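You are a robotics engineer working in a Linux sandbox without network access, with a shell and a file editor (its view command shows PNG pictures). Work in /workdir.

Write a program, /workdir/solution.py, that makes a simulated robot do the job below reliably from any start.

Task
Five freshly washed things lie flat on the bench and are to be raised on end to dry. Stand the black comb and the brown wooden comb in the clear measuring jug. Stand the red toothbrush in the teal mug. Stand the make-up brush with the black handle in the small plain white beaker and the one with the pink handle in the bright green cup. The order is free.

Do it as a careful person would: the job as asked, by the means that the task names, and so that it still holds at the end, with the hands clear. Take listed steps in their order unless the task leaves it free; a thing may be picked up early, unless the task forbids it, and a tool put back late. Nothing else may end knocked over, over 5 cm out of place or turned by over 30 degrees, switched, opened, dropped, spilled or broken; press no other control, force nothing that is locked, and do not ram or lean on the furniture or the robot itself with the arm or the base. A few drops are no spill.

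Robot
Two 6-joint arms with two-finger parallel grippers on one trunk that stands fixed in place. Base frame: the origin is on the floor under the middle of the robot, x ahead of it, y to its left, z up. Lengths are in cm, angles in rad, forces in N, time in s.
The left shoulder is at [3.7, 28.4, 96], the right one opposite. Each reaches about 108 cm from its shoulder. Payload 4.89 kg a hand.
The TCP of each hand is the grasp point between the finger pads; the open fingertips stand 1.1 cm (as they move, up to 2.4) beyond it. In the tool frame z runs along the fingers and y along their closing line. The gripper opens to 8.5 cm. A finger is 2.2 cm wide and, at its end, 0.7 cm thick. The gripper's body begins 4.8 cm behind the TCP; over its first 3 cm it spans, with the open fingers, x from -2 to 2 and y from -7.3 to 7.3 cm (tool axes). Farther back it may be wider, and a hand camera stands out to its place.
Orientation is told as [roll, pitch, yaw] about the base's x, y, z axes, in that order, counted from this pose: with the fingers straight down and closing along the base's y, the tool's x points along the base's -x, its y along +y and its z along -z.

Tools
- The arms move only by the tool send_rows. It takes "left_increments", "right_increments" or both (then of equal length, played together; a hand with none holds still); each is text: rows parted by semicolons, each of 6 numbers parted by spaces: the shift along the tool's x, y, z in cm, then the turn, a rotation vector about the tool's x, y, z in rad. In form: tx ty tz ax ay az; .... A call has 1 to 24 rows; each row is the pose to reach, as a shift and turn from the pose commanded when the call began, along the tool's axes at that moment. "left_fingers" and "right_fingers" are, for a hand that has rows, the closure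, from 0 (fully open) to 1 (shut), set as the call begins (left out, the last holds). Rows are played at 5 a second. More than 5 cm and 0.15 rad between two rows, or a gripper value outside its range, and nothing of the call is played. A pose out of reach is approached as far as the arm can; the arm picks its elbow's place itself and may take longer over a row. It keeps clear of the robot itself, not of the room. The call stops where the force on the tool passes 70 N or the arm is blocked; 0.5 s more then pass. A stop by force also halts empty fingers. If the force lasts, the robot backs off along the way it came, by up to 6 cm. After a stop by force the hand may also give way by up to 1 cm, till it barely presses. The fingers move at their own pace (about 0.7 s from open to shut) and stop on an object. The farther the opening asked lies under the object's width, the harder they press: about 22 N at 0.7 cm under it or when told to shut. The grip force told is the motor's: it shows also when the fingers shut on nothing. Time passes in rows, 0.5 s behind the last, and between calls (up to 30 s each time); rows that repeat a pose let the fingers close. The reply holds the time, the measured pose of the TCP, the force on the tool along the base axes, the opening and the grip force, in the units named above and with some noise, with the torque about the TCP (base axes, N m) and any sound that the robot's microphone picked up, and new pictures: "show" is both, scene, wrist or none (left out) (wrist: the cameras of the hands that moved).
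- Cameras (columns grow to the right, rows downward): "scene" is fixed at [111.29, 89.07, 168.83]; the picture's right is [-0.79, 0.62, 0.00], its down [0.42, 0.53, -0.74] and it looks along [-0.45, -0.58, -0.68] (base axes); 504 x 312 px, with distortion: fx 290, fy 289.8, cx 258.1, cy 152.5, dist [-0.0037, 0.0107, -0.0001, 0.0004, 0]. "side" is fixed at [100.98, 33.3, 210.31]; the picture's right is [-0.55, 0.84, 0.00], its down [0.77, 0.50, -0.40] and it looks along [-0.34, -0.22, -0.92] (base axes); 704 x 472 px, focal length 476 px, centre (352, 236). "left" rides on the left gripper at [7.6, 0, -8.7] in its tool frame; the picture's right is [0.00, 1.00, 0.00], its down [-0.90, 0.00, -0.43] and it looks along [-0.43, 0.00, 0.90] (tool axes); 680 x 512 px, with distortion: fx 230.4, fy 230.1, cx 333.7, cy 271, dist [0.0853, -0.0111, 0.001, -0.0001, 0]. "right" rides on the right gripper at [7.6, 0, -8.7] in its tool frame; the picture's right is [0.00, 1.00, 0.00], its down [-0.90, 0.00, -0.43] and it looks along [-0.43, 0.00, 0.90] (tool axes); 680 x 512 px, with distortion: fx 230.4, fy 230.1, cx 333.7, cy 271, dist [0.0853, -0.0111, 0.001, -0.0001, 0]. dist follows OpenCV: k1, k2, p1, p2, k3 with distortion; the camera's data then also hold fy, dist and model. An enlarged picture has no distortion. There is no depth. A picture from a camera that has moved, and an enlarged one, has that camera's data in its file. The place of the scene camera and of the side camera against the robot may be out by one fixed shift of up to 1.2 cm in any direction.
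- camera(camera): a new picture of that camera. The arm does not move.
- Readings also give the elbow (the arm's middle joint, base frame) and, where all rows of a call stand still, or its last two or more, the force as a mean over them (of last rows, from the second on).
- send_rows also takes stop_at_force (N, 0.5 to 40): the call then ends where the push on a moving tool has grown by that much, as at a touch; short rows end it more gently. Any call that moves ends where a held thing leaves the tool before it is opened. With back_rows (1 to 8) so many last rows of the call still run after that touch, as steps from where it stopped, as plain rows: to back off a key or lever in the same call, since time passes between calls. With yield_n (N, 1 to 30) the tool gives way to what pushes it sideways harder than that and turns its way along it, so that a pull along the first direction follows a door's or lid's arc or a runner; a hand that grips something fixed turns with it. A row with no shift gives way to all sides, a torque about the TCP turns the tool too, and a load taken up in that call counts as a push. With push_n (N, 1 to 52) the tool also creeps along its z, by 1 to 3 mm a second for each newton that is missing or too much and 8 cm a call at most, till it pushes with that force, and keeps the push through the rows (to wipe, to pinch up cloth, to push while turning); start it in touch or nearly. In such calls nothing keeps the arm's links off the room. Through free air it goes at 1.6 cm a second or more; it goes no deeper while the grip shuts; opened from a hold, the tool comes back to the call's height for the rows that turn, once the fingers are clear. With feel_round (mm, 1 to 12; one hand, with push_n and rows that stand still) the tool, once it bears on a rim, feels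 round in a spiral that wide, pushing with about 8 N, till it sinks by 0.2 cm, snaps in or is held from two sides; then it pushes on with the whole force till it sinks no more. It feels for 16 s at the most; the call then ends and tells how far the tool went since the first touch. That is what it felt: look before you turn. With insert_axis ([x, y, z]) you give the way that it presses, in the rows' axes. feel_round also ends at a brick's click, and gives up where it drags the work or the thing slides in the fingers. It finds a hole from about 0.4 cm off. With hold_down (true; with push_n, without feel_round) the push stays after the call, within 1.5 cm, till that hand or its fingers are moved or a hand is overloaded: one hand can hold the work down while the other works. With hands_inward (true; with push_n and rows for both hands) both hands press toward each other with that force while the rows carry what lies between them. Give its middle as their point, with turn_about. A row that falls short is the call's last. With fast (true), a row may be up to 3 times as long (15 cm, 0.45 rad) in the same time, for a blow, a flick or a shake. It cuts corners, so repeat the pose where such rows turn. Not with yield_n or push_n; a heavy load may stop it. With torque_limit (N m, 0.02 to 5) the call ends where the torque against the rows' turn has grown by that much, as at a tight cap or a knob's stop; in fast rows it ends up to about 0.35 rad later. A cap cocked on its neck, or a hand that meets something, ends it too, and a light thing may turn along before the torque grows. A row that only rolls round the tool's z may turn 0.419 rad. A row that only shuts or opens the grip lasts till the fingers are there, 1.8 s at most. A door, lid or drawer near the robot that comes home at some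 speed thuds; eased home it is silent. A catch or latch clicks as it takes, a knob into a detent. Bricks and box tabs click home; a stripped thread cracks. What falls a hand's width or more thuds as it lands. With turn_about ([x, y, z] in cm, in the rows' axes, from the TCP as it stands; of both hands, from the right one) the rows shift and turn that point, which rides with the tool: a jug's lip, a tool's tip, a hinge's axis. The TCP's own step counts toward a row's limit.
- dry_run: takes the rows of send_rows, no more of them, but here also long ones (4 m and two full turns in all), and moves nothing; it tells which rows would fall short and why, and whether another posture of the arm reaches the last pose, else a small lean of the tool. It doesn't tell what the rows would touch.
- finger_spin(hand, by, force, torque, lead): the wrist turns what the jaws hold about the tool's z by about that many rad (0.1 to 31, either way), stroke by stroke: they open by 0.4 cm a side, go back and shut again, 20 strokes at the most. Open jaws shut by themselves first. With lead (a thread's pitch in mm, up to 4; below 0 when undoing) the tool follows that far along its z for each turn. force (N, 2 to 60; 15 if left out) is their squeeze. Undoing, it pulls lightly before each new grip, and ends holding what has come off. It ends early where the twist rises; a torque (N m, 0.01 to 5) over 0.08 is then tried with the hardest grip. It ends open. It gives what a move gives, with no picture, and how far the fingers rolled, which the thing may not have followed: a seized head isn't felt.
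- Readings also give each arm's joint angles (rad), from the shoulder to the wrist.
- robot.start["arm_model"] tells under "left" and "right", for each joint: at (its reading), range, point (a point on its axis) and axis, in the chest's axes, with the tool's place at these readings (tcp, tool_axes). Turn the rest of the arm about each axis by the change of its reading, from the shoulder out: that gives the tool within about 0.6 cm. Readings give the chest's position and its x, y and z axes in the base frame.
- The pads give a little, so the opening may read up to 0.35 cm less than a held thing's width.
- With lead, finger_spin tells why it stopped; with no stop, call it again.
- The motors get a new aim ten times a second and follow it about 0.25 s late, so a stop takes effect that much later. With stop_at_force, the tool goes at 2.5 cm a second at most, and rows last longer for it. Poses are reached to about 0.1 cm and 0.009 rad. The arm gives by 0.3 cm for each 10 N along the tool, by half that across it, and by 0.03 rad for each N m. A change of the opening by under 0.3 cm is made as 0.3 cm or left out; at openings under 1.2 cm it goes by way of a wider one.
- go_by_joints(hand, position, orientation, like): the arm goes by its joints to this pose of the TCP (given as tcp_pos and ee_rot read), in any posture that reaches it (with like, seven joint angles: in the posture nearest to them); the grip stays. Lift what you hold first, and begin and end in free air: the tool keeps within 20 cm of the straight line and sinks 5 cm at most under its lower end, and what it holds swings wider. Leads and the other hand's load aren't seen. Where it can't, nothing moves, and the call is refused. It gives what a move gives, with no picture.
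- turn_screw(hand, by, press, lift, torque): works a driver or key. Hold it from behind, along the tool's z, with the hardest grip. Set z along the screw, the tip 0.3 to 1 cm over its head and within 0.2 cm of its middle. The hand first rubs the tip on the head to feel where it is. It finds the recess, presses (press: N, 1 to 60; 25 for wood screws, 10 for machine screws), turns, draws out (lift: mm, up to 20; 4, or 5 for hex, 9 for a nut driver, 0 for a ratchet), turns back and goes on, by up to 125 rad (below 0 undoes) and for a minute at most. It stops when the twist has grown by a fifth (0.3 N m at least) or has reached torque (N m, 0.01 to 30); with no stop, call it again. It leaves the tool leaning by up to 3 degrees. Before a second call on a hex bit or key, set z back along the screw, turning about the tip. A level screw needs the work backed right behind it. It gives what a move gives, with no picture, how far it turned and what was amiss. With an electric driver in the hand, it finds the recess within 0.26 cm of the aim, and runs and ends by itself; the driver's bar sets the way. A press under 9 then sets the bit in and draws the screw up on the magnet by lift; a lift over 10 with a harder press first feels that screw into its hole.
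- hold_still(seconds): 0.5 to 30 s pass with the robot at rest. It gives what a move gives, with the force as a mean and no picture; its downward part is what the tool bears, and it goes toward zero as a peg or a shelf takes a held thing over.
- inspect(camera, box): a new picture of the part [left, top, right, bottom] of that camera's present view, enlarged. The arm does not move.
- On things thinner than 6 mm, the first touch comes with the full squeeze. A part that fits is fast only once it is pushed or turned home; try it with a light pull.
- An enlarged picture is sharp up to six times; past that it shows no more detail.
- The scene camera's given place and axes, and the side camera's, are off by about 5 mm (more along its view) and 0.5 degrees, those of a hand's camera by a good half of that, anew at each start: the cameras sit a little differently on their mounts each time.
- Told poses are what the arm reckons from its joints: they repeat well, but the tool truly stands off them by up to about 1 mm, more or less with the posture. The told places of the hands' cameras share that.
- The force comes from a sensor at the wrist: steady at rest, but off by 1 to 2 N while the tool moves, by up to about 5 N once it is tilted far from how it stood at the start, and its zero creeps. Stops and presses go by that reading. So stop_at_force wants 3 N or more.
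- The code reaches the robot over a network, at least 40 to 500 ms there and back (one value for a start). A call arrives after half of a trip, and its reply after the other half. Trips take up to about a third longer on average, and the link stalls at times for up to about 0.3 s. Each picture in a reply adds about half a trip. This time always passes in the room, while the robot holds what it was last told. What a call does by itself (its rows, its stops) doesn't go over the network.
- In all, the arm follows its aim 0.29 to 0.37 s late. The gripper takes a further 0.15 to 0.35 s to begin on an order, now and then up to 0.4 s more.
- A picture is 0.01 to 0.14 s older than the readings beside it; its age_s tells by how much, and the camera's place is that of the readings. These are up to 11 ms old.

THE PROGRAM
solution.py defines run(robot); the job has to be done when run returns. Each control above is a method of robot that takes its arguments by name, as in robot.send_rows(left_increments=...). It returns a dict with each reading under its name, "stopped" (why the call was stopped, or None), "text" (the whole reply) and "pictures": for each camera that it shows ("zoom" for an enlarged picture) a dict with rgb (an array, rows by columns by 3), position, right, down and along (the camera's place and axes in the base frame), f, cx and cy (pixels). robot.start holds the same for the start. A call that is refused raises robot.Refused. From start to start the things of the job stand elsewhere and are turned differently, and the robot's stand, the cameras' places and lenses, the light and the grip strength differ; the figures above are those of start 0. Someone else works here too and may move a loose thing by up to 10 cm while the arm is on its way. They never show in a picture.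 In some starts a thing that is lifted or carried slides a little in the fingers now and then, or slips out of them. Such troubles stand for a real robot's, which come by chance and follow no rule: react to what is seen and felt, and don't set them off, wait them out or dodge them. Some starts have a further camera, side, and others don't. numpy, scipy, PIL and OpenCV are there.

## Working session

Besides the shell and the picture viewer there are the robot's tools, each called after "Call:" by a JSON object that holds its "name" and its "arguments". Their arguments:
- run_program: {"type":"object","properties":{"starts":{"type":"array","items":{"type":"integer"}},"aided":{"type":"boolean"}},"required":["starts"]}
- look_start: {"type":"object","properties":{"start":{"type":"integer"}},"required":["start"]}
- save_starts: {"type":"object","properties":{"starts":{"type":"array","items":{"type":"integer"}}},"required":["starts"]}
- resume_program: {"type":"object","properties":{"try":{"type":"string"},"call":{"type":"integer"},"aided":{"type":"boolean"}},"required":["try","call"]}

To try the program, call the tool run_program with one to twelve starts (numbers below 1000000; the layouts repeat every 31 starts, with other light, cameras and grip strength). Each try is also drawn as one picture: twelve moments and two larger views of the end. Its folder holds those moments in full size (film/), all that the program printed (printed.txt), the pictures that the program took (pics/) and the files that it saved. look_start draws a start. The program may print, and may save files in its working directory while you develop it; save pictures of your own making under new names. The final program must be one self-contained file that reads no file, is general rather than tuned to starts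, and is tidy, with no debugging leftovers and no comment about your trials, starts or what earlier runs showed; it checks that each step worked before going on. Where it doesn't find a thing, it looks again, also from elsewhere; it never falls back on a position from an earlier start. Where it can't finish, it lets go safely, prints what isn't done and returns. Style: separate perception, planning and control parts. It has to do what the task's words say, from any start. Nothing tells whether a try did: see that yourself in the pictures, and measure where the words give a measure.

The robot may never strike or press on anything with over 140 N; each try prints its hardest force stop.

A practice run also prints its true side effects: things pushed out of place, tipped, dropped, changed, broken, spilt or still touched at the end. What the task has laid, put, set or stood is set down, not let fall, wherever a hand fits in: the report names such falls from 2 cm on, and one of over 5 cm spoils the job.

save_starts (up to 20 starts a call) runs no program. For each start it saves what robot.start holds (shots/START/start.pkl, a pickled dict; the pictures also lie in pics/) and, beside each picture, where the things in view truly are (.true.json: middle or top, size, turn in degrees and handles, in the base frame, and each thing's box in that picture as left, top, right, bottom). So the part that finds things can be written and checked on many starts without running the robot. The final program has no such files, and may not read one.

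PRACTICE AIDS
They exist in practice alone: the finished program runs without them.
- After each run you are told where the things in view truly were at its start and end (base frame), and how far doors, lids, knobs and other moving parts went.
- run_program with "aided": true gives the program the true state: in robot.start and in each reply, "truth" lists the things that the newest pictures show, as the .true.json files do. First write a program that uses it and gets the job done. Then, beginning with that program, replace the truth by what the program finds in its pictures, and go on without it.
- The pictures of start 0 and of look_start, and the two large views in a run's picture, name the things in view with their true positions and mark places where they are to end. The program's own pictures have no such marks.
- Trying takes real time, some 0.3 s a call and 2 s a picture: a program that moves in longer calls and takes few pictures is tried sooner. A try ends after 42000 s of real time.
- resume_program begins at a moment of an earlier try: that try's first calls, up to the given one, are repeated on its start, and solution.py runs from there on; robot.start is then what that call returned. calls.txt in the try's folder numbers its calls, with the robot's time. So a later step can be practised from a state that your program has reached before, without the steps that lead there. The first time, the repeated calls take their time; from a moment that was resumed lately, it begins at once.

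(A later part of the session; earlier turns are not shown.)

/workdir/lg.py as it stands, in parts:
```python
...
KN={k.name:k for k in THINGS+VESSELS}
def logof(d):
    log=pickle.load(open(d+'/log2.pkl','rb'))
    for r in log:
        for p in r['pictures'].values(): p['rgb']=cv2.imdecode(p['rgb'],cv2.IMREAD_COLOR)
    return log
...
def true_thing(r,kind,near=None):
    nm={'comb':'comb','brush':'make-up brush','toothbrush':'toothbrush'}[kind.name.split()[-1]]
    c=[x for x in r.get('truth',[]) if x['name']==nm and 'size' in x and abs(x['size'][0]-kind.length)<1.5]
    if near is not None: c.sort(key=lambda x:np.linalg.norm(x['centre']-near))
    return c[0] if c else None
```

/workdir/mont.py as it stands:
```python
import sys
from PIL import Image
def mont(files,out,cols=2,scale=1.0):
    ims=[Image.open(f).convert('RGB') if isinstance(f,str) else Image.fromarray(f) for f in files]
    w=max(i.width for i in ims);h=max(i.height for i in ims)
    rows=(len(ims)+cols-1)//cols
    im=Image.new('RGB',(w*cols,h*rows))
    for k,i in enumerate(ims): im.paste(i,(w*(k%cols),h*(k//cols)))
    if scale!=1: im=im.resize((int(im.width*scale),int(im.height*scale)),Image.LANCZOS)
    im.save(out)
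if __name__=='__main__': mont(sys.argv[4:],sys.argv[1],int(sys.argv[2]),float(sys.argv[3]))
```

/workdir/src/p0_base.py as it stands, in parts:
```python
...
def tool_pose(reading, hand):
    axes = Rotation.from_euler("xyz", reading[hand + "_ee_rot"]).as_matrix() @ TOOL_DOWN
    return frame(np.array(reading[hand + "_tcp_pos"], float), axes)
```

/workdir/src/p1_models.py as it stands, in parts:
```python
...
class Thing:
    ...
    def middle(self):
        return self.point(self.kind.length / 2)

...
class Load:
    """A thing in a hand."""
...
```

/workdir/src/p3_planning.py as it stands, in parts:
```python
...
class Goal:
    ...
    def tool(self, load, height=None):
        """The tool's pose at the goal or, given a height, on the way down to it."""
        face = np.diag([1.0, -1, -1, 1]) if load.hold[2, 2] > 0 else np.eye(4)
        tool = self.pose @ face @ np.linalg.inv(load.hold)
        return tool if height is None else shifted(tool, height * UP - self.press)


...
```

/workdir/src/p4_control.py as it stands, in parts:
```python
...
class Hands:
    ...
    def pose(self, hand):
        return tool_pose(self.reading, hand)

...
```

```bash
cd /workdir && cat src/p3_planning.py; cat devlog.py build.py
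```

```text
# ======================================================================================
# Planning
# ======================================================================================

ROLL_LIMIT = 2.9            # of the last joint, either way
TILT_LIMIT = np.radians(68)  # of the tool from straight down
FAR = 5.0                   # gaps beyond this do not matter
HOVER = 9.0                 # how far back along the fingers a grasp is begun
JAW_PLAY = 1.7              # how much wider than a thing the jaws stand open
OVER_RIM = 2.5              # how high over the rim a foot waits before it goes in
DETOUR = 9.0                # the cost of laying a thing down elsewhere to take it anew
HOPELESS = 40.0             # a plan that costs more than this is not carried out


class Arm:
    """One arm with its elbow up; its measures come from the robot's own model."""

    def __init__(self, start, hand):
        model = start["arm_model"][hand]
        base, _, _, elbow, wrist, fork, flange, tcp = np.array([*model["point"], model["tcp"]])
        _, across, _, _, _, link, pointing = np.array(model["axis"])
        self.base = base + start["chest position"]
        self.upper = np.linalg.norm(np.cross(elbow - base, across))
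        self.fore = np.linalg.norm(wrist - elbow)
        self.offset = (fork - base) @ across
        self.link = abs((flange - fork) @ link)
        self.hand = abs((tcp - fork) @ pointing)

    def wrist(self, positions, pointing):
        """The wrist's centre and the directions of the shoulder's axis and of the wrist's link."""
        centre = positions - self.hand * pointing
        x, y, _ = np.moveaxis(centre - self.base, -1, 0)
        bearing = np.arctan2(y, x) - np.arcsin(self.offset / np.maximum(np.hypot(x, y), 20))
        across = heading(bearing + np.pi / 2)
        return centre, across, unit(np.cross(pointing, across))

    def span(self, positions, pointing):
        """The line from the shoulder to the forearm's end."""
        centre, across, link = self.wrist(positions, pointing)
        return centre - self.link * link - self.offset * across - self.base

    def slack(self, poses):
        """How much farther the arm could stretch."""
        return self.upper + self.fore - np.linalg.norm(self.span(poses[..., :3, 3], poses[..., :3, 2]), axis=-1)

    def roll(self, poses):
        link = self.wrist(poses[..., :3, 3], poses[..., :3, 2])[2]
        return np.arctan2((link * poses[..., :3, 1]).sum(-1), -(link * poses[..., :3, 0]).sum(-1))

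    def poses(self, positions, pointing, roll):
        """Tool poses from the fingers' direction and the last joint's angle."""
        link = self.wrist(positions, pointing)[2]
        x = -(np.cos(roll)[..., None] * link + np.sin(roll)[..., None] * np.cross(pointing, link))
        return frame(positions, np.stack([x, np.cross(pointing, x), pointing], -1))

    def within_reach(self, poses):
        """The poses, drawn level toward the shoulder where the arm would be stretched out."""
        span = self.span(poses[..., :3, 3], poses[..., :3, 2])
        most = np.sqrt(np.maximum((self.upper + self.fore - 0.7) ** 2 - span[..., 2:] ** 2, 0))
        level = span * [1, 1, 0]
        return shifted(poses, -unit(level) * np.maximum(np.linalg.norm(level, axis=-1, keepdims=True) - most, 0))

    def strain(self, poses):
        """A cost that rises steeply toward the ends of the arm's range."""
        tilt = np.arccos(np.clip(-poses[..., 2, 2], -1, 1))
        margins = [(self.slack(poses) - 0.5) / 1.0, (ROLL_LIMIT - abs(self.roll(poses))) / 0.08, (TILT_LIMIT - tilt) / 0.15]
        return sum(np.where(margin < 0, 1e3, 3 * np.exp(-abs(margin))) for margin in margins)

    def spheres(self, poses):
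        """Spheres that fill the forearm and the wrist."""
        pointing = poses[..., :3, 2]
        centre, across, link = self.wrist(poses[..., :3, 3], pointing)
        span = self.span(poses[..., :3, 3], pointing)
        length = np.linalg.norm(span, axis=-1, keepdims=True)
        along = np.minimum((length ** 2 + self.upper ** 2 - self.fore ** 2) / (2 * length), self.upper)
        elbow = self.base + unit(span) * along + np.cross(unit(span), across) * np.sqrt(self.upper ** 2 - along ** 2)
        end, fork = self.base + span, centre - self.link * link
        return np.concatenate([chain(elbow, end, 4.3, 9), chain(end - 0.15 * (fork - end), fork, 4.4, 4),
                               chain(fork - 2 * link, centre, 4.4, 4),
                               chain(centre - 2 * pointing, centre + 7 * pointing, 4.3, 3)], -2)


def body_spheres(arm, pose, opening):
    """Spheres that fill an arm and its hand."""
    return np.vstack([arm.spheres(pose), carried(pose, hand_spheres(opening))])


def wall_distance(vessel, points):
    """How far points lie from a vessel's wall."""
    kind = vessel.kind
    radius = np.linalg.norm(points[..., :2] - vessel.centre[:2], axis=-1) - kind.base + kind.wall / 2
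    rise, flare = points[..., 2] - vessel.centre[2], kind.rim - kind.base
    share = np.clip((radius * flare + rise * kind.height) / (flare ** 2 + kind.height ** 2), 0, 1)
    return np.hypot(radius - share * flare, rise - share * kind.height) - kind.wall / 2


class Obstacles:
    """Everything that a hand, its arm and its load have to keep clear of."""

    def __init__(self, scene, but=None, more=()):
        self.scene = scene
        self.groups = [vessel.fittings() for vessel in scene.vessels.values() if vessel.kind.clear]
        self.groups += [thing.spheres() for thing in scene.things.values() if thing.kind is not but]
        self.groups += list(more)

    def gaps(self, spheres):
        """The least gap of each set of spheres (..., n, 4) to what has a known shape."""
        centres, radii = spheres[..., :3], spheres[..., 3]
        gaps = np.full(radii.shape, FAR)
        for vessel in self.scene.vessels.values():
            gaps = np.minimum(gaps, wall_distance(vessel, centres) - radii)
        for group in self.groups:
            low, high = (group[:, :3] - group[:, 3:]).min(0), (group[:, :3] + group[:, 3:]).max(0)
            near = np.maximum(low - centres, centres - high).max(-1) < gaps + radii
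            gaps[near] = np.minimum(gaps[near], (cdist(centres[near], group[:, :3]) - group[:, 3]).min(1) - radii[near])
        return gaps.min(-1)

    def crowding(self, spheres, grounded=False):
        """A cost of being near things. The clutter's shape is only roughly known, so it counts softly."""
        cost = 10 * np.exp(-self.gaps(spheres) / 0.6)
        cost += 3 * np.exp(-np.minimum((self.scene.clutter(spheres[..., :3]) - spheres[..., 3]).min(-1), FAR))
        if not grounded:
            cost += 10 * np.exp(-((spheres[..., 2] - spheres[..., 3]).min(-1) - self.scene.height) / 0.4)
        return cost

    def cost(self, arm, poses, opening, load=None):
        """The crowding of each tool pose."""
        cost = self.crowding(carried(poses, pad_spheres(opening)), grounded=True)
        for spheres in (carried(poses, gripper_spheres(opening)), carried(poses, CAMERA_SPHERES), arm.spheres(poses)):
            cost += self.crowding(spheres)
        return cost if load is None else cost + 0.3 * self.crowding(carried(poses, load.spheres()), grounded=True)


def route(obstacles, arm, start, goal, opening, load=None):
    """A path of tool poses that goes up, across and down, as low as is well clear; and its crowding."""
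    ends = np.array([start, goal])
    share = np.r_[np.zeros(8), np.linspace(0, 1, 40), np.ones(8)]
    lifted = np.r_[np.linspace(0, 1, 8, endpoint=False), np.ones(40), np.linspace(1, 0, 9)[1:]]
    blend = np.c_[1 - share, share]
    direct, pointing, roll = blend @ ends[:, :3, 3], unit(blend @ ends[:, :3, 2]), blend @ arm.roll(ends)
    options = []
    for extra in (None, 0, 4, 8, 13, 19, 26):
        rise = 0 if extra is None else lifted * (ends[:, 2, 3].max() + extra - direct[:, 2])
        path = arm.within_reach(arm.poses(direct + np.multiply.outer(rise, UP), pointing, roll))
        path[[0, -1]] = ends
        crowding = obstacles.cost(arm, path, opening, load)
        added = np.max(crowding - np.where(share < 0.5, crowding[0], crowding[-1]) * (1 - lifted))
        options.append((10 * added + 0.1 * np.max(rise) + crowding.mean(), added, path))
        if added < 0.1:
            break
    _, added, path = min(options, key=lambda option: option[0])
    return path, added


def backed(poses, distance):
    """The poses drawn back along the fingers."""
    return shifted(poses, -distance * poses[..., :3, 2])


# ---- Where to put a thing ------------------------------------------------------------

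@dataclass
class Goal:
    """A pose, or a stack of poses, to bring a thing to: down from entry above it, then across by press."""
    pose: np.ndarray
    press: np.ndarray
    cost: np.ndarray
    entry: float

    def __getitem__(self, index):
        return Goal(self.pose[index], self.press[index], self.cost[index], self.entry)

    def tool(self, load, height=None):
        """The tool's pose at the goal or, given a height, on the way down to it."""
        face = np.diag([1.0, -1, -1, 1]) if load.hold[2, 2] > 0 else np.eye(4)
        tool = self.pose @ face @ np.linalg.inv(load.hold)
        return tool if height is None else shifted(tool, height * UP - self.press)


def standing_goals(kind, vessel):
    """Ways to lean a thing on a vessel's rim. A round one would roll along it unless its foot is past the middle."""
    shape = vessel.kind
    feet, spins = ([0.3, 1.1, 1.9, 2.7], [0]) if kind.flat else ([-0.3, 0.3], [0, -0.4, 0.4, -0.8, 0.8])
    bearing, foot, spin, gap = combos(np.radians(np.arange(0, 360, 15)), feet, spins, [0.2, 0.9]).T
    out = heading(bearing)
    poses = leaning_poses(kind, vessel, np.c_[out[:, :2] * foot[:, None], bearing, spin, gap])
    cost = 3 * gap + (spin / 0.6) ** 2 + 0.8 * abs(foot - (1.9 if kind.flat else -0.3))
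    press = out * (np.maximum(foot, 0.6) * (gap < 0.5))[:, None]
    return Goal(poses, press, cost, shape.height - shape.floor + OVER_RIM)


def lying_goals(obstacles, kind, place):
    """Ways to lay a thing flat near a place, with room round its head for a hand."""
    scene = obstacles.scene
    x, y, angle = combos(np.arange(-32, 33, 4), np.arange(-32, 33, 4), np.radians(np.arange(0, 360, 30))).T
    rows = np.c_[x + place[0], y + place[1], 0 * x + scene.height + kind.level + 0.1, angle, 0 * x + kind.slope]
    poses = lying_poses(kind, rows, 1)
    good = inset(scene.outline, transform(poses, np.array([[0, 0, 0], [kind.length, 0, 0]]))).min(1) > 4
    head = kind.grips[0]
    room = np.vstack([chain([0, 0, 0], [kind.length, 0, 0], 2.5, 8), chain([head + 4, -5, 9], [head + 4, 5, 9], 4, 3)])
    cost = obstacles.crowding(carried(poses[good], room), grounded=True) + 0.06 * np.hypot(x, y)[good]
    return Goal(poses[good], np.zeros((good.sum(), 3)), cost, 3.0)[np.argsort(cost)[:300]]


def plan_placing(obstacles, arm, load, goals):
    """The best of the goals for a held thing, with its whole cost; or None."""
    def strain(goals):
        return np.max([arm.strain(goals.tool(load, height)) for height in (None, goals.entry)], 0) \
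            + arm.strain(arm.within_reach(backed(goals.tool(load), HOVER)))

    def crowding_there(goals):
        return obstacles.cost(arm, goals.tool(load), load.width + JAW_PLAY)

    def crowding_on_the_way(goals):
        down = np.array([goals.tool(load, height) for height in np.linspace(0, goals.entry, 5)])
        away = np.array([backed(goals.tool(load), distance) for distance in (3, 6, HOVER)])
        return obstacles.cost(arm, down, load.width, load).max(0) + obstacles.cost(arm, away, load.width + JAW_PLAY).max(0)

    for added, kept in ((strain, 300), (crowding_there, 40), (crowding_on_the_way, 1)):
        if not len(goals.cost):
            return None
        goals = replace(goals, cost=goals.cost + added(goals))
        goals = goals[np.argsort(goals.cost)[:min(kept, (goals.cost < HOPELESS).sum())]]
    return goals[0] if len(goals.cost) else None


# ---- How to take a thing -------------------------------------------------------------

def grasp_styles(thing, for_standing):
    """Rows of (grip's place, lean over the head, roll about the thing, camera's turn), and a cost of each."""
    kind = thing.kind
    if abs(thing.pose[2, 0]) > 0.6:
        rolls = [0, 180] if kind.flat else np.arange(-180, 180, 30)
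    else:
        rolls = [0] if kind.flat else [-18, -12, -6, 0, 6, 12, 18]
    if for_standing:
        grips, leans = kind.grips, [0, 12, 20, 28, 36, 44]
    else:
        grips = [x for x in np.arange(1.5, kind.length - 1.4, 1.5) if np.ptp(kind.width(x + np.array([-1.3, 0, 1.3]))) < 0.4]
        leans = [-45, -30, -15, 0, 15, 30, 45]
    rows = combos(grips, np.radians(leans), np.radians(rolls), [0, np.pi])
    grip, lean, roll, camera = rows.T
    cost = (roll / 0.17) ** 2 * (abs(thing.pose[2, 0]) <= 0.6)
    if for_standing:
        return rows, cost + ((lean - 0.48) / 0.3) ** 2 + 2.5 * (camera > 0)
    return rows, cost + (lean / 0.6) ** 2 + ((grip - kind.length / 2) / 5) ** 2


def grasp_poses(thing, styles, floor):
    """Tool poses that pinch a thing across its width, with the pads as far round it as the floor allows."""
    kind, (grip, lean, roll, camera) = thing.kind, styles.T
    along = thing.pose[:3, 0]
    side = thing.pose[:3, 1] * (1 if thing.pose[2, 2] > 0 else -1) if kind.flat else unit(np.cross(UP, along))
    axes = np.stack([along, side, np.cross(along, side)], -1) @ turn(roll[:, None] * [1, 0, 0]) \
        @ turn(lean[:, None] * [0, 1, 0]) @ TOOL_DOWN @ turn(camera[:, None] * UP)
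    width = kind.width(grip)
    overhang = abs(axes[:, 2, 0]) * PAD_HALF_WIDTH + abs(axes[:, 2, 1]) * ((width + JAW_PLAY) / 2 + PAD_THICKNESS)
    depth = np.minimum((thing.point(grip)[:, 2] - floor - overhang) / np.maximum(-axes[:, 2, 2], 0.1), 1.0)
    half = PAD_HALF_WIDTH / np.cos(lean)
    covered = np.clip((depth + 0.2) / np.maximum(abs(np.sin(lean)), 1e-3), -half, half)
    centres = thing.point(grip + np.sign(lean) * (covered - half) / 2) + np.outer(np.mean(kind.edges(grip), 0), thing.pose[:3, 1])
    return frame(centres - axes[:, :, 2] * (fingertip(width) - depth)[:, None], axes)


def lowest_pad(tool, opening):
    corners = combos([-PAD_HALF_WIDTH, PAD_HALF_WIDTH], np.array([-1, 1]) * (opening / 2 + PAD_THICKNESS), [fingertip(opening)])
    return transform(tool, corners)[:, 2].min()


def pinched(hand, thing, tool, grip):
    """The load that a thing makes once the pads have centred it between them."""
    kind, hold = thing.kind, np.linalg.inv(tool) @ thing.pose
    along = unit(hold[:3, 0] * [1, 0, 1])
    across = np.array([0, np.sign(hold[1, 1] if kind.flat else -along[0]), 0])
    foot = (hold[:3, 3] + grip * hold[:3, 0]) * [1, 0, 1] - grip * along - np.mean(kind.edges(grip)) * across
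    return Load(hand, kind, frame(foot, np.stack([along, across, np.cross(along, across)], -1)), float(kind.width(grip)))


@dataclass
class Plan:
    hand: str
    style: np.ndarray       # a row of grasp_styles
    for_standing: bool      # else the thing is only moved to a place with more room
    cost: float

    @property
    def grip(self):
        return self.style[0]

    def grasp(self, thing, floor):
        return grasp_poses(thing, self.style[None], floor)[0]


def plan_grasp(obstacles, arms, thing, goals, for_standing):
    """The hand and grasp that serve best both to take a thing and to bring it to a goal, or None."""
    floor = obstacles.scene.height
    styles, liking = grasp_styles(thing, for_standing)
    tools, widths = grasp_poses(thing, styles, floor), thing.kind.width(styles[:, 0])
    stages = np.array([backed(tools, distance) for distance in (0, 3, 6, HOVER)])
    plans = []
    for hand, arm in arms.items():
        cost = liking + arm.strain(stages[:2]).max(0) + 1e3 * (abs(arm.roll(stages[-1])) > ROLL_LIMIT)
        for width in np.unique(widths[cost < HOPELESS]):
            these = (widths == width) & (cost < HOPELESS)
            cost[these] += obstacles.cost(arm, arm.within_reach(stages[:, these]), width + JAW_PLAY).max(0)
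        plans += [Plan(hand, styles[i], for_standing, cost[i]) for i in np.flatnonzero(cost < HOPELESS)]
    best = None
    for plan in sorted(plans, key=lambda plan: plan.cost)[:24]:
        if best and plan.cost + goals.cost.min() + 1 > best.cost:
            break
        load = pinched(plan.hand, thing, plan.grasp(thing, floor), plan.grip)
        goal = plan_placing(obstacles, arms[plan.hand], load, goals)
        if goal and plan.cost + goal.cost < (best.cost if best else HOPELESS):
            best = replace(plan, cost=plan.cost + goal.cost)
    return best


def plan_move(scene, arms, kind, detours):
    """The best way to go on with a thing: straight to its vessel, or first to a place with more room."""
    thing, obstacles = scene.things[kind], Obstacles(scene, kind)
    direct = plan_grasp(obstacles, arms, thing, standing_goals(kind, scene.vessels[kind.vessel]), True)
    margin = DETOUR * (1 + detours)
    if direct and direct.cost < margin + 3:
        return direct
    detour = plan_grasp(obstacles, arms, thing, lying_goals(obstacles, kind, thing.middle), False)
    return detour if not direct or (detour and detour.cost + margin < direct.cost) else direct


# ---- Where to look from --------------------------------------------------------------

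def plan_look(obstacles, arm, target, screens, eyes=()):
    """A roomy tool pose whose camera sees a point past the screening spheres, from none of the given eyes; and its cost."""
    bearing, pitch, distance, roll = combos(np.radians(np.arange(0, 360, 20)), np.radians([38, 52, 66, 80]),
                                            [28, 35, 43], [-1.5, 0, 1.5]).T
    sight = heading(bearing) * np.cos(pitch)[:, None] - UP * np.sin(pitch)[:, None]
    eye = target - distance[:, None] * sight
    poses = arm.poses(eye - CAMERA_PLACE[2] * sight, sight, roll)
    poses = shifted(poses, eye - transform(poses, CAMERA_PLACE[None])[:, 0])
    cost = arm.strain(poses) + ((pitch - 0.95) / 0.4) ** 2 + (distance - 28) / 8 + 0.2 * abs(roll)
    for used in eyes:
        cost += 12 * np.exp(-(np.linalg.norm(eye - used, axis=1) / 16) ** 2)
    good = np.argsort(cost)[:200]
    poses, cost = poses[good], cost[good]
    for spheres in (carried(poses, hand_spheres(JAW_MAX)), arm.spheres(poses)):
        cost += obstacles.crowding(spheres + [0, 0, 0, 2.5])
    if len(screens):
        lines = chain(eye[good], target - 7 * sight[good], 0, 12)[..., :3]
        gaps = (cdist(lines.reshape(-1, 3), screens[:, :3]) - screens[:, 3]).reshape(len(good), -1).min(1)
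        cost += 6 * ramp(gaps, 5, 0)
    return poses[np.argmin(cost)], cost.min()
# appended to the development build: records the replies, and strips the truth from what the program sees
import pickle as _pickle
_LOG=[]
def _plain(v):
    if isinstance(v,(ThingKind,VesselKind)): return v.name
    if isinstance(v,(Thing,Vessel,Scene,Load)): return {k:_plain(x) for k,x in v.__dict__.items() if k!='room'}
    if isinstance(v,dict): return {_plain(k):_plain(x) for k,x in v.items()}
    return v
def note(tag,**kw): _LOG[-1].setdefault('notes',[]).append((tag,_plain(kw)))
class _Spy:
    def __init__(s,r): s.r=r; s.start=r.start; s.Refused=r.Refused; _LOG.append(dict(r.start))
    def __getattr__(s,n):
        def f(**kw):
            out=getattr(s.r,n)(**kw); rec=dict(out); rec['call']=(n,{k:v for k,v in kw.items() if 'increments' not in k}); _LOG.append(rec); return out
        return f
_run=run
def run(robot):
    try: _run(_Spy(robot))
    finally:
        import cv2
        for r in _LOG:
            r['pictures']={k:{**p,'rgb':cv2.imencode('.png',p['rgb'])[1]} for k,p in (r.get('pictures') or {}).items() if k in('left','right','zoom')}
        _pickle.dump(_LOG,open('log2.pkl','wb'))
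import sys,glob,re
s='\n'.join(open(f).read() for f in sorted(glob.glob('/workdir/src/p*.py')))
if 'final' in sys.argv:
    s=''.join(l for l in s.splitlines(True) if not l.rstrip().endswith('#DEV'))
else: s+='\n'+open('/workdir/devlog.py').read()
open('/workdir/solution.py','w').write(s); compile(s,'s','exec'); print(len(s.splitlines()),'lines')
```

Call:
{"name": "run_program", "arguments": {"starts": [0,1], "aided": true}}

```text
start 0: the program ran to its end; ended at 1989 s after 612 calls; force stops 0; side effects: none; picture: runs/009_start0/film.png
truly, at the start (base frame, cm): toothbrush middle [69.8, -64.9, 86.7], turned 176.0 degrees; tooth mug top [69.7, -36.4, 86.5], turned -16.0 degrees; comb middle [72.5, 65.1, 86.2], turned 72.0 degrees; bench jug top [73.7, 22.8, 86.4], turned -173.0 degrees; comb middle [67.7, 38.8, 86.2], turned -176.0 degrees; make-up brush middle [86.3, -6.0, 87.0], turned -86.0 degrees; rinse beaker top [63.6, 5.0, 86.5], turned 62.0 degrees; make-up brush middle [91.2, -6.0, 87.0], turned -95.0 degrees; soda cup top [65.4, -22.1, 86.5], turned 88.0 degrees; bench jug middle [72.3, 22.6, 93.2], turned -173.0 degrees; rinsing beaker middle [63.6, 5.0, 90.0], turned 62.0 degrees; weighing cup middle [65.4, -22.1, 89.8], turned 88.0 degrees; tooth mug middle [69.7, -36.4, 91.0], turned -16.0 degrees; ultraviolet steriliser box start button middle [87.8, 25.9, 91.2], slid to -0.0 (shut 0.0, open 0.3); brush washer pad middle [92.0, 13.0, 89.3], turned to 0.0 degrees (shut 0.0, open 360.0); ultraviolet steriliser box lid middle [89.9, 39.0, 91.7], turned to -0.0 degrees (shut 0.0, open 100.0)
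truly, at the end (base frame, cm): toothbrush middle [70.9, -36.6, 94.8], turned -6.0 degrees; tooth mug top [69.2, -36.4, 86.5], turned -16.0 degrees; comb middle [76.4, 23.6, 94.7], turned 136.0 degrees; bench jug top [73.7, 22.8, 86.4], turned -173.0 degrees; comb middle [76.4, 23.0, 96.4], turned 176.0 degrees; make-up brush middle [63.7, 4.9, 93.3], turned 42.0 degrees; rinse beaker top [62.7, 4.1, 86.5], turned 67.0 degrees; make-up brush middle [67.2, -21.4, 92.6], turned 0.0 degrees; soda cup top [65.5, -22.1, 86.5], turned 88.0 degrees; tooth mug middle [69.2, -36.4, 91.0], turned -16.0 degrees
truly, parts that move: ultraviolet steriliser box start button slides from 0 (shut) to 3 (open) mm: -0 at the start, -0 to -0 on the way, -0 at the end; brush washer pad turns from 0 (shut) to 360 (open) degrees: 0 at the start, 0 to 0 on the way, 0 at the end; ultraviolet steriliser box lid turns from 0 (shut) to 100 (open) degrees: -0 at the start, -0 to -0 on the way, -0 at the end; brush washer switch slides from 0 (shut) to 18 (open) mm: 0 at the start, 0 to 0 on the way, 0 at the end; electric toothbrush power button slides from 0 (shut) to 3 (open) mm: -0 at the start, -0 to -0 on the way, -0 at the end; wax warmer dial turns from 0 (shut) to 180 (open) degrees: 0 at the start, 0 to 0 on the way, 0 at the end; straightener arm turns from 0 (shut) to 9 (open) degrees: 9 at the start, 9 to 9 on the way, 9 at the end; bench third top drawer slides from 0 (shut) to 400 (open) mm: 0 at the start, 0 to 0 on the way, 0 at the end
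.77, 0), ('pink ma', 0.44, 1), ('red too', 0.51, 0), ('black c', 0.9, 0), ('brown c', 0.87, 0)]
  fallen red toothbrush (0.7876024380210908, array([ 78. , -42.1,  86.4]), array([-0.01, -1.  ,  0.  ]))
  sight 0.71 0.8
  sight 0.88 0.8
red too [0.63 1.8 v0.79 0.1] [0.54 3.5 v0.78 0.1] [0.59 2.0 v0.79 0.1] [0.47 6.0 v0.74 0.1] [0.77 7.3 v0.75 0.1] [0.63 4.0 v0.78 0.1]
Setback: it did not go in. Looking at the bench again.
survey 85.9 [0.69, 0.68, 0.7, 0.4] [('black m', 0.76, 0), ('pink ma', 0.45, 1), ('red too', 0.52, 0), ('black c', 0.9, 0), ('brown c', 0.86, 0)]
  fallen red toothbrush (0.8023520143617154, array([ 79.2, -43.6,  86.4]), array([-0.01, -1.  ,  0.  ]))
black c [0.68 1.1 v0.40 0.3] [0.61 0.5 v0.28 0.3] st 0.47
  sight 0.96 9.0
  plan brown comb left [18.5   0.35  0.    0.  ] True 13
brown c [0.84 0.9 v0.30 0.2] [0.80 0.1 v0.32 0.0] st 0.60
  crowded way left 10.2
black m [0.61 2.7 v0.69 0.1] [0.51 2.1 v0.79 0.2] [0.48 4.2 v0.83 0.2] [0.68 3.4 v0.71 0.1] [0.44 0.1 v0.81 0.1] [0.57 3.7 v0.84 0.2]
Setback: it did not go in. Looking at the bench again.
survey 85.9 [0.7, 0.67, 0.7, 0.32] [('black m', 0.77, 0), ('pink ma', 0.44, 1), ('red too', 0.51, 0), ('black c', 0.23, 1), ('brown c', 0.68, 1)]
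  fallen red toothbrush (0.8007554845844344, array([ 79.2, -43.6,  86.4]), array([-0., -1.,  0.]))
black m [0.58 4.3 v0.68 0.0] [0.46 4.4 v0.81 0.2] [0.51 0.6 v0.68 0.2] [0.61 4.2 v0.68 0.2] [0.52 3.7 v0.80 0.1]
Setback: it did not go in. Looking at the bench again.
survey 85.9 [0.7, 0.68, 0.7, 0.33] [('black m', 0.77, 0), ('pink ma', 0.45, 1), ('red too', 0.5, 0), ('black c', 0.24, 1), ('brown c', 0.68, 1)]
  fallen red toothbrush (0.7959754186524965, array([ 79.2, -43.6,  86.4]), array([-0., -1.,  0.]))
red too [0.63 3.0 v0.77 0.1] [0.57 0.2 v0.71 0.2] [0.68 3.2 v0.57 1.2]
Setback: the left hand was held up: None. Looking at the bench again.
survey 85.9 [0.68, 0.68, 0.7, 0.32] [('black m', 0.76, 0), ('pink ma', 0.44, 1), ('red too', 0.46, 0), ('black c', 0.23, 1), ('brown c', 0.68, 1)]
  fallen red toothbrush (0.8191132642671961, array([ 77.5, -42.1,  86.4]), array([-0., -1.,  0.]))
red too [0.64 2.2 v0.79 0.1] [0.48 5.7 v0.71 0.1] [0.65 5.6 v0.77 0.1] [0.66 1.4 v0.74 0.2] [0.69 2.0 v0.73 0.2] st 0.66
black m [0.54 2.5 v0.69 0.1] [0.43 2.3 v0.70 0.2] st 0.31
survey 85.9 [0.65, 0.67, 0.64, 0.32] [('black m', 0.24, 1), ('pink ma', 0.43, 1), ('red too', 0.66, 1), ('black c', 0.27, 1), ('brown c', 0.69, 1)]
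All five things are seen standing in their vessels.

start 1: the program ran to its end; ended at 905 s after 284 calls; force stops 0; side effects: none; picture: runs/009_start1/film.png
truly, at the start (base frame, cm): toothbrush middle [83.5, -50.8, 86.7], turned 64.0 degrees; tooth mug top [85.1, -31.5, 86.5], turned -30.0 degrees; comb middle [83.9, 49.8, 86.2], turned -92.0 degrees; bench jug top [71.7, 16.0, 86.4], turned 163.0 degrees; comb middle [69.0, 41.0, 86.2], turned -60.0 degrees; make-up brush middle [91.3, -11.0, 87.0], turned -86.0 degrees; rinse beaker top [78.6, -4.4, 86.5], turned -144.0 degrees; make-up brush middle [96.2, -11.0, 87.0], turned -95.0 degrees; soda cup top [71.2, -29.2, 86.5], turned -101.0 degrees; bench jug middle [70.3, 16.4, 93.2], turned 163.0 degrees; weighing cup middle [71.2, -29.2, 89.8], turned -101.0 degrees; rinsing beaker middle [78.6, -4.4, 90.0], turned -144.0 degrees; tooth mug middle [85.1, -31.5, 91.0], turned -30.0 degrees
truly, at the end (base frame, cm): toothbrush middle [86.8, -31.3, 94.8], turned 2.0 degrees; tooth mug top [85.1, -31.5, 86.5], turned -31.0 degrees; comb middle [73.9, 19.5, 95.7], turned -117.0 degrees; bench jug top [71.7, 16.0, 86.4], turned 163.0 degrees; comb middle [73.1, 11.5, 98.2], turned 102.0 degrees; make-up brush middle [78.9, -5.1, 94.9], turned 29.0 degrees; rinse beaker top [78.9, -4.2, 86.5], turned -143.0 degrees; make-up brush middle [73.3, -28.8, 92.7], turned 15.0 degrees; soda cup top [71.6, -29.1, 86.5], turned -100.0 degrees
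truly, parts that move: ultraviolet steriliser box start button slides from 0 (shut) to 3 (open) mm: -0 at the start, -0 to -0 on the way, -0 at the end; brush washer pad turns from 0 (shut) to 360 (open) degrees: 0 at the start, 0 to 0 on the way, 0 at the end; brush washer switch slides from 0 (shut) to 18 (open) mm: 0 at the start, 0 to 0 on the way, 0 at the end; electric toothbrush power button slides from 0 (shut) to 3 (open) mm: -0 at the start, -0 to -0 on the way, -0 at the end; ultraviolet steriliser box lid turns from 0 (shut) to 100 (open) degrees: -0 at the start, -0 to -0 on the way, -0 at the end; straightener arm turns from 0 (shut) to 9 (open) degrees: 9 at the start, 9 to 9 on the way, 9 at the end; hair straightener heat slider slides from 0 (shut) to 24 (open) mm: 0 at the start, 0 to 0 on the way, 0 at the end; wax warmer dial turns from 0 (shut) to 180 (open) degrees: 0 at the start, 0 to 0 on the way, 0 at the end
survey 86.5 [0.52, 0.61, 0.64, 0.52] [('black m', 0.72, 0), ('pink ma', 0.77, 0), ('red too', 0.61, 0), ('black c', 0.76, 0), ('brown c', 0.76, 0)]
  touch -0.52 85.98
black m [0.54 2.8 v0.63 0.1] [0.46 0.9 v0.70 0.2] [0.35 3.3 v0.72 0.2] [0.47 0.1 v0.64 0.2] [0.47 4.2 v0.63 0.3] [0.35 1.2 v0.74 0.2] [0.42 5.8 v0.69 0.2]
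Setback: it did not go in. Looking at the bench again.
survey 85.98 [0.54, 0.65, 0.44, 0.51] [('black m', 0.25, 1), ('pink ma', 0.74, 0), ('red too', 0.56, 0), ('black c', 0.8, 0), ('brown c', 0.83, 0)]
  fallen red toothbrush (0.7301736844841393, array([ 83.7, -50.5,  86.4]), array([0.44, 0.9 , 0.  ]))
pink ma [0.61 0.5 v0.83 0.1] [0.52 5.1 v0.81 0.1] [0.56 4.8 v0.81 0.1] [0.59 0.1 v0.78 0.1] [0.43 0.2 v0.78 0.1] st 0.51
red too [0.47 3.2 v0.77 0.2] [0.51 2.3 v0.71 0.2] [0.57 6.5 v0.64 0.3] [0.56 12.7 v0.75 0.3] [0.66 3.0 v0.77 0.3]
Setback: it did not go in. Looking at the bench again.
survey 85.98 [0.53, 0.59, 0.45, 0.53] [('black m', 0.24, 1), ('pink ma', 0.44, 1), ('red too', 0.49, 0), ('black c', 0.81, 0), ('brown c', 0.85, 0)]
  fallen red toothbrush (0.7315602269366778, array([ 77.2, -48.3,  86.4]), array([-0.87, -0.49,  0.  ]))
red too [0.65 4.1 v0.72 0.3] [0.61 0.7 v0.74 0.3] [0.59 0.1 v0.72 0.3] st 0.69
black c [0.72 1.1 v0.27 0.1] [0.75 0.0 v0.41 0.0] st 0.79
brown c [0.86 0.1 v0.38 0.2] [0.85 0.1 v0.38 0.2] st 0.81
survey 85.98 [0.5, 0.6, 0.44, 0.43] [('black m', 0.24, 1), ('pink ma', 0.43, 1), ('red too', 0.55, 1), ('black c', 0.27, 1), ('brown c', 0.72, 1)]
All five things are seen standing in their vessels.
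```

```bash
cd /workdir && cat lg.py && cat t7.py | head -60 && cat runs/009_start0/printed.txt | head -30 && cat dev.py | head -40
```

```text
import pickle,glob,cv2,numpy as np,sys,time
from mont import mont
for f in('p0_base','p1_models','p2_perception','p3_planning'): exec(open(f'/workdir/src/{f}.py').read())
KN={k.name:k for k in THINGS+VESSELS}
def logof(d):
    log=pickle.load(open(d+'/log2.pkl','rb'))
    for r in log:
        for p in r['pictures'].values(): p['rgb']=cv2.imdecode(p['rgb'],cv2.IMREAD_COLOR)
    return log
def notes(log,*tags): return [(r,t,n) for r in log for t,n in r.get('notes',[]) if not tags or t in tags]
def mounts(log):
    return {h:camera_mount([r for r in log if h in r['pictures'] and r[h+'_grip_width']>8.4][:6],h) for h in HANDS}
def thing_of(d): return Thing(**{**d,'kind':KN[d['kind']]})
def vessel_of(d): return Vessel(**{**d,'kind':KN[d['kind']]})
def true_thing(r,kind,near=None):
    nm={'comb':'comb','brush':'make-up brush','toothbrush':'toothbrush'}[kind.name.split()[-1]]
    c=[x for x in r.get('truth',[]) if x['name']==nm and 'size' in x and abs(x['size'][0]-kind.length)<1.5]
    if near is not None: c.sort(key=lambda x:np.linalg.norm(x['centre']-near))
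    return c[0] if c else None
exec(open('/workdir/lg.py').read())
def err(th,x):
    if th is None or x is None: return 'none'
    a=th.pose[:3,0];yaw=np.radians(x['yaw'])+(np.pi if th.kind.flat else 0)
    return f"{th.score:.2f} e{np.linalg.norm((th.middle-x['centre'])[:2]):.1f} {np.degrees((np.arctan2(a[1],a[0])-yaw+np.pi)%(2*np.pi)-np.pi):.0f}"
if __name__=='__main__':
  for d in sys.argv[1:]:
    log=logof(d);m=mounts(log);print(d[5:]);rows={}
    fin=[View(r,h,m[h]) for r,t,n in notes(log,'final') for h in HANDS]
    first=[View(r,h,m[h]) for r in [q for q in log[1:] if len(q['pictures'])==2][:5] for h in HANDS]
    for r,t,n in notes(log,'hover','low','lifted','over','back'):
        k=KN[n['kind']];v=View(r,n['hand'],m[n['hand']]);vs=[vessel_of(x) for x in n['scene']['vessels'].values()]
        for x in vs: x.centre[2]=86
        t0=time.time();old=Thing(k,n['scene']['things'][k.name]['pose'].copy());x=true_thing(r,k,old.middle)
        if t=='hover':
            s='sv '+err(find_lying(first,k,86,vs),x)+' | ho '+err(find_lying([v],k,86,vs,old.middle[:2]-22,old.middle[:2]+22),x)
        if t=='low': old.pose[2,3]+=86-n['scene']['height'];s='lo '+err(refit_lying([v],old,vs),x)
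        if t in('lifted','over'):
            old=Thing(k,v.tool@n['hold']);new=refit_held([v],old,v.tool,vs);x=true_thing(r,k,old.middle)
            s=f"{t[:2]} {new.score:.2f} {np.linalg.norm(new.middle-x['centre']) if x else -1:.1f}"
        if t=='back':
            ves=[q for q in vs if q.kind is k.vessel][0];new=find_standing([v],k,ves,vs);f=find_standing(fin,k,ves,vs);e=find_standing(first,k,ves,vs)
            s=f"st {new.score:.2f} {np.linalg.norm(new.middle-x['centre']) if x else -1:.1f} fin {f.score:.2f} {np.linalg.norm(f.middle-x['centre']) if x else -1:.1f} empty {e.score:.2f}"
        rows.setdefault(k.name,[]).append(s)
    for k,s in rows.items(): print('  ',k[:7],' | '.join(s))
survey 85.75 [0.63, 0.67, 0.66, 0.37] [('black m', 0.75, 0), ('pink ma', 0.8, 0), ('red too', 0.73, 0), ('black c', 0.88, 0), ('brown c', 0.83, 0)]
  touch 0.15 85.9
black m [0.67 3.2 v0.70 0.1] [0.47 1.3 v0.80 0.2] [0.51 3.7 v0.83 0.2] [0.52 0.3 v0.70 0.1] [0.60 4.1 v0.70 0.1] [0.52 4.5 v0.87 0.2]
Setback: it did not go in. Looking at the bench again.
survey 85.9 [0.69, 0.71, 0.7, 0.41] [('black m', 0.77, 0), ('pink ma', 0.77, 0), ('red too', 0.73, 0), ('black c', 0.9, 0), ('brown c', 0.87, 0)]
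black m [0.60 4.7 v0.67 0.2] [0.41 0.2 v0.84 0.1] [0.45 3.6 v0.88 0.2] [0.51 0.2 v0.69 0.1] [0.58 4.2 v0.70 0.2] [0.50 4.5 v0.86 0.2]
Setback: it did not go in. Looking at the bench again.
survey 85.9 [0.69, 0.72, 0.7, 0.43] [('black m', 0.78, 0), ('pink ma', 0.79, 0), ('red too', 0.74, 0), ('black c', 0.91, 0), ('brown c', 0.86, 0)]
pink ma [0.56 0.4 v0.87 0.0] [0.43 0.4 v0.83 0.1] st 0.57
red too [0.64 2.7 v0.80 0.1] [0.61 0.2 v0.73 0.2] [0.70 2.8 v0.55 1.2]
Setback: the left hand was held up: None. Looking at the bench again.
survey 85.9 [0.7, 0.67, 0.7, 0.38] [('black m', 0.77, 0), ('pink ma', 0.44, 1), ('red too', 0.51, 0), ('black c', 0.9, 0), ('brown c', 0.87, 0)]
  fallen red toothbrush (0.7876024380210908, array([ 78. , -42.1,  86.4]), array([-0.01, -1.  ,  0.  ]))
  sight 0.71 0.8
  sight 0.88 0.8
red too [0.63 1.8 v0.79 0.1] [0.54 3.5 v0.78 0.1] [0.59 2.0 v0.79 0.1] [0.47 6.0 v0.74 0.1] [0.77 7.3 v0.75 0.1] [0.63 4.0 v0.78 0.1]
Setback: it did not go in. Looking at the bench again.
survey 85.9 [0.69, 0.68, 0.7, 0.4] [('black m', 0.76, 0), ('pink ma', 0.45, 1), ('red too', 0.52, 0), ('black c', 0.9, 0), ('brown c', 0.86, 0)]
  fallen red toothbrush (0.8023520143617154, array([ 79.2, -43.6,  86.4]), array([-0.01, -1.  ,  0.  ]))
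black c [0.68 1.1 v0.40 0.3] [0.61 0.5 v0.28 0.3] st 0.47
  sight 0.96 9.0
  plan brown comb left [18.5   0.35  0.    0.  ] True 13
brown c [0.84 0.9 v0.30 0.2] [0.80 0.1 v0.32 0.0] st 0.60
  crowded way left 10.2
black m [0.61 2.7 v0.69 0.1] [0.51 2.1 v0.79 0.2] [0.48 4.2 v0.83 0.2] [0.68 3.4 v0.71 0.1] [0.44 0.1 v0.81 0.1] [0.57 3.7 v0.84 0.2]
Setback: it did not go in. Looking at the bench again.
survey 85.9 [0.7, 0.67, 0.7, 0.32] [('black m', 0.77, 0), ('pink ma', 0.44, 1), ('red too', 0.51, 0), ('black c', 0.23, 1), ('brown c', 0.68, 1)]
  fallen red toothbrush (0.8007554845844344, array([ 79.2, -43.6,  86.4]), array([-0., -1.,  0.]))
black m [0.58 4.3 v0.68 0.0] [0.46 4.4 v0.81 0.2] [0.51 0.6 v0.68 0.2] [0.61 4.2 v0.68 0.2] [0.52 3.7 v0.80 0.1]
Setback: it did not go in. Looking at the bench again.
import pickle,glob,numpy as np,cv2,json
from mont import mont
def truth_of(things,th=None):
    th={} if th is None else th
    for t in things:
        n=t['name']
        if 'top' in t:
            n={'bench jug':'jug','rinse beaker':'beaker','tooth mug':'mug','soda cup':'cup'}.get(n)
            if n: th[n]=dict(xy=np.array(t['top'][:2]),yaw=np.radians(t['yaw']))
        elif n in('comb','toothbrush','make-up brush') and 'size' in t:
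            yaw=np.radians(t['yaw'])
            if n=='comb': n='brown comb' if t['size'][0]>22 else 'black comb'; yaw+=np.pi
            if n=='make-up brush': n='black brush' if t['yaw']==-86 else 'pink brush'
            th[n]=dict(xy=np.array(t['centre'][:2]),yaw=yaw)
    return th
def surveys():
    out={}
    for d in sorted(glob.glob('/workdir/runs/004_start*')):
        log=pickle.load(open(d+'/log.pkl','rb')); th={}
        for r in log: truth_of(r['truth'],th)
        out[int(d.split('start')[1])]=(log,th)
    return out
def proj(p,P):
    d=P-p['position']; z=d@p['along']; x=d@p['right']/z; y=d@p['down']/z
    if 'dist' in p:
        k1,k2,p1,p2,k3=p['dist']; r=x*x+y*y; g=1+k1*r+k2*r*r
        x,y=x*g+2*p1*x*y+p2*(r+2*x*x),y*g+p1*(r+2*y*y)+2*p2*x*y
    return np.stack([p['f']*x+p['cx'],p.get('fy',p['f'])*y+p['cy']],-1)
```

View /workdir/runs/009_start1/film.png

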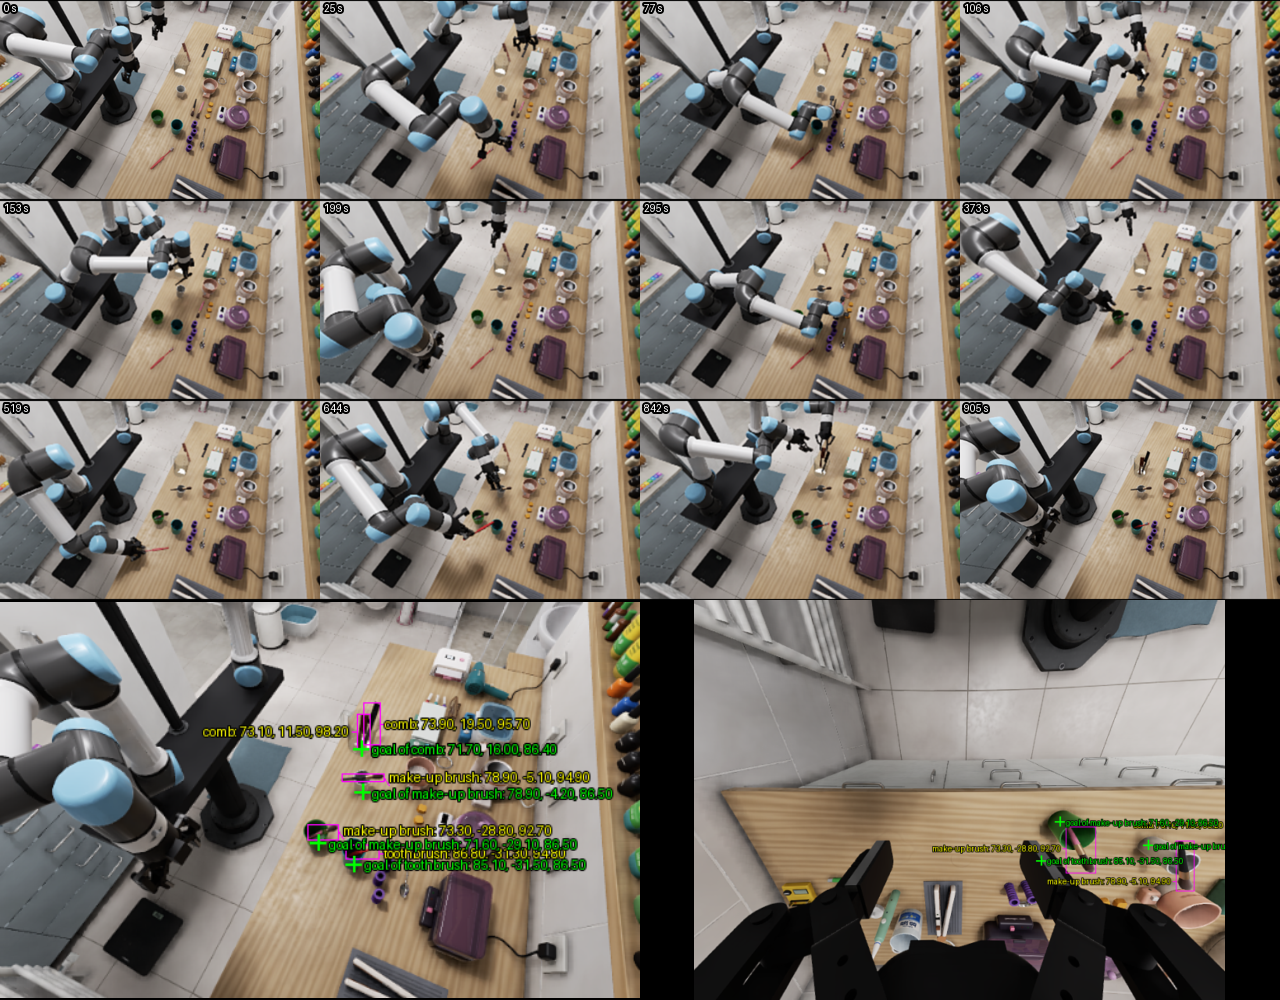

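```bash
cd /workdir && cat > t8.py <<'EOF'
exec(open('/workdir/lg.py').read())
def load_of(d): return Load(**{**d,'kind':KN[d['kind']]})
def tpose(x,kind):
    yaw=np.radians(x['yaw'])+(np.pi if kind.flat else 0); t=np.radians(x.get('tilt',0))
    return x['centre'],yaw,t
if __name__=='__main__':
  for d in sys.argv[1:]:
    log=logof(d)
    for i,r in enumerate(log):
      for t,n in r.get('notes',[]):
        if t=='look' and n['load']:
            L=load_of(n['load']); tool=tool_pose(r,L.hand); th=Thing(L.kind,tool@L.hold); x=true_thing(r,L.kind,th.middle)
            a=th.pose[:3,0]
            print(i,round(r['time']),L.kind.name[:7],'pred',th.middle.round(1),'yaw %.0f tilt %.0f'%(np.degrees(np.arctan2(a[1],a[0])),np.degrees(np.arcsin(a[2]))),'| true',x and (x['centre'],x['yaw'],x.get('tilt')),'w',r[L.hand+'_grip_width'])
EOF
python3 t8.py runs/009_start1
```

```text
28 99 black m pred [ 79.6  -3.9 103.6] yaw 30 tilt 73 | true ([79.4, -4.0, 103.6], 30.0, 73) w 1.57
33 113 black m pred [ 79.6  -3.9 103.6] yaw 31 tilt 73 | true ([79.1, -4.1, 104.2], 30.0, 56) w 1.57
35 120 black m pred [79.6 -3.8 99.2] yaw 29 tilt 73 | true ([79.0, -4.2, 99.9], 30.0, 51) w 1.57
39 134 black m pred [ 79.6  -3.8 103.6] yaw 30 tilt 73 | true ([79.5, -3.9, 103.9], 30.0, 70) w 1.57
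41 139 black m pred [79.7 -3.8 99.2] yaw 30 tilt 73 | true ([79.5, -3.9, 99.5], 31.0, 70) w 1.57
45 153 black m pred [ 79.6  -3.8 103.7] yaw 29 tilt 73 | true ([78.9, -4.2, 104.6], 30.0, 46) w 1.57
47 160 black m pred [79.6 -3.8 99.1] yaw 31 tilt 73 | true ([78.7, -4.4, 100.0], 31.0, 39) w 1.57
92 319 pink ma pred [ 73.7 -29.2 103. ] yaw 0 tilt 71 | true ([73.4, -29.1, 102.7], -3.0, 71) w 1.57
94 324 pink ma pred [ 73.6 -29.3  98.6] yaw -0 tilt 70 | true ([73.3, -29.2, 98.3], -3.0, 70) w 1.57
98 337 pink ma pred [ 73.5 -29.2 102.8] yaw -0 tilt 66 | true ([72.6, -29.1, 104.1], -1.0, 40) w 1.57
102 346 pink ma pred [ 73.5 -28.7 102.9] yaw 15 tilt 66 | true ([73.6, -28.6, 102.9], 14.0, 64) w 1.57
104 351 pink ma pred [ 73.4 -28.7  98.3] yaw 15 tilt 66 | true ([73.6, -28.6, 98.4], 13.0, 64) w 1.57
130 423 red too pred [ 86.5 -30.7 107.2] yaw 32 tilt 74 | true ([86.3, -30.8, 107.3], 32.0, 74) w 0.61
134 432 red too pred [ 86.7 -31.  107.1] yaw 15 tilt 74 | true ([85.5, -31.3, 107.1], 15.0, 59) w 0.61
137 442 red too pred [ 86.7 -31.1 102.8] yaw 15 tilt 73 | true ([84.9, -31.5, 103.1], 15.0, 47) w 0.61
143 464 red too pred [ 84.  -32.6 107.3] yaw -135 tilt 74 | true ([85.2, -31.3, 111.8], -135.0, 23) w 0.61
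148 482 red too pred [ 86.7 -31.  107.2] yaw 15 tilt 74 | true ([87.2, -30.9, 110.1], 15.0, 72) w 0.61
200 656 red too pred [ 86.7 -31.  107.2] yaw 14 tilt 74 | true ([86.5, -31.0, 107.2], 14.0, 76) w 0.61
204 664 red too pred [ 86.7 -31.5 107.3] yaw 2 tilt 74 | true ([86.8, -31.5, 110.4], 1.0, 64) w 0.61
206 669 red too pred [ 86.7 -31.4 102.7] yaw -0 tilt 74 | true ([86.8, -31.4, 105.9], 0.0, 65) w 0.61
232 746 black c pred [ 72.9  17.7 112.3] yaw 61 tilt 78 | true ([73.2, 18.2, 112.3], -119.0, 81) w 2.82
234 752 black c pred [ 72.7  17.7 107.9] yaw 59 tilt 77 | true ([72.7, 17.8, 107.8], -122.0, 77) w 2.82
260 833 brown c pred [ 72.5  13.4 114.8] yaw -75 tilt 77 | true ([72.6, 13.5, 114.7], 102.0, 77) w 2.82
262 838 brown c pred [ 72.5  13.3 110.3] yaw -75 tilt 78 | true ([72.6, 13.4, 110.2], 101.0, 78) w 2.82
```

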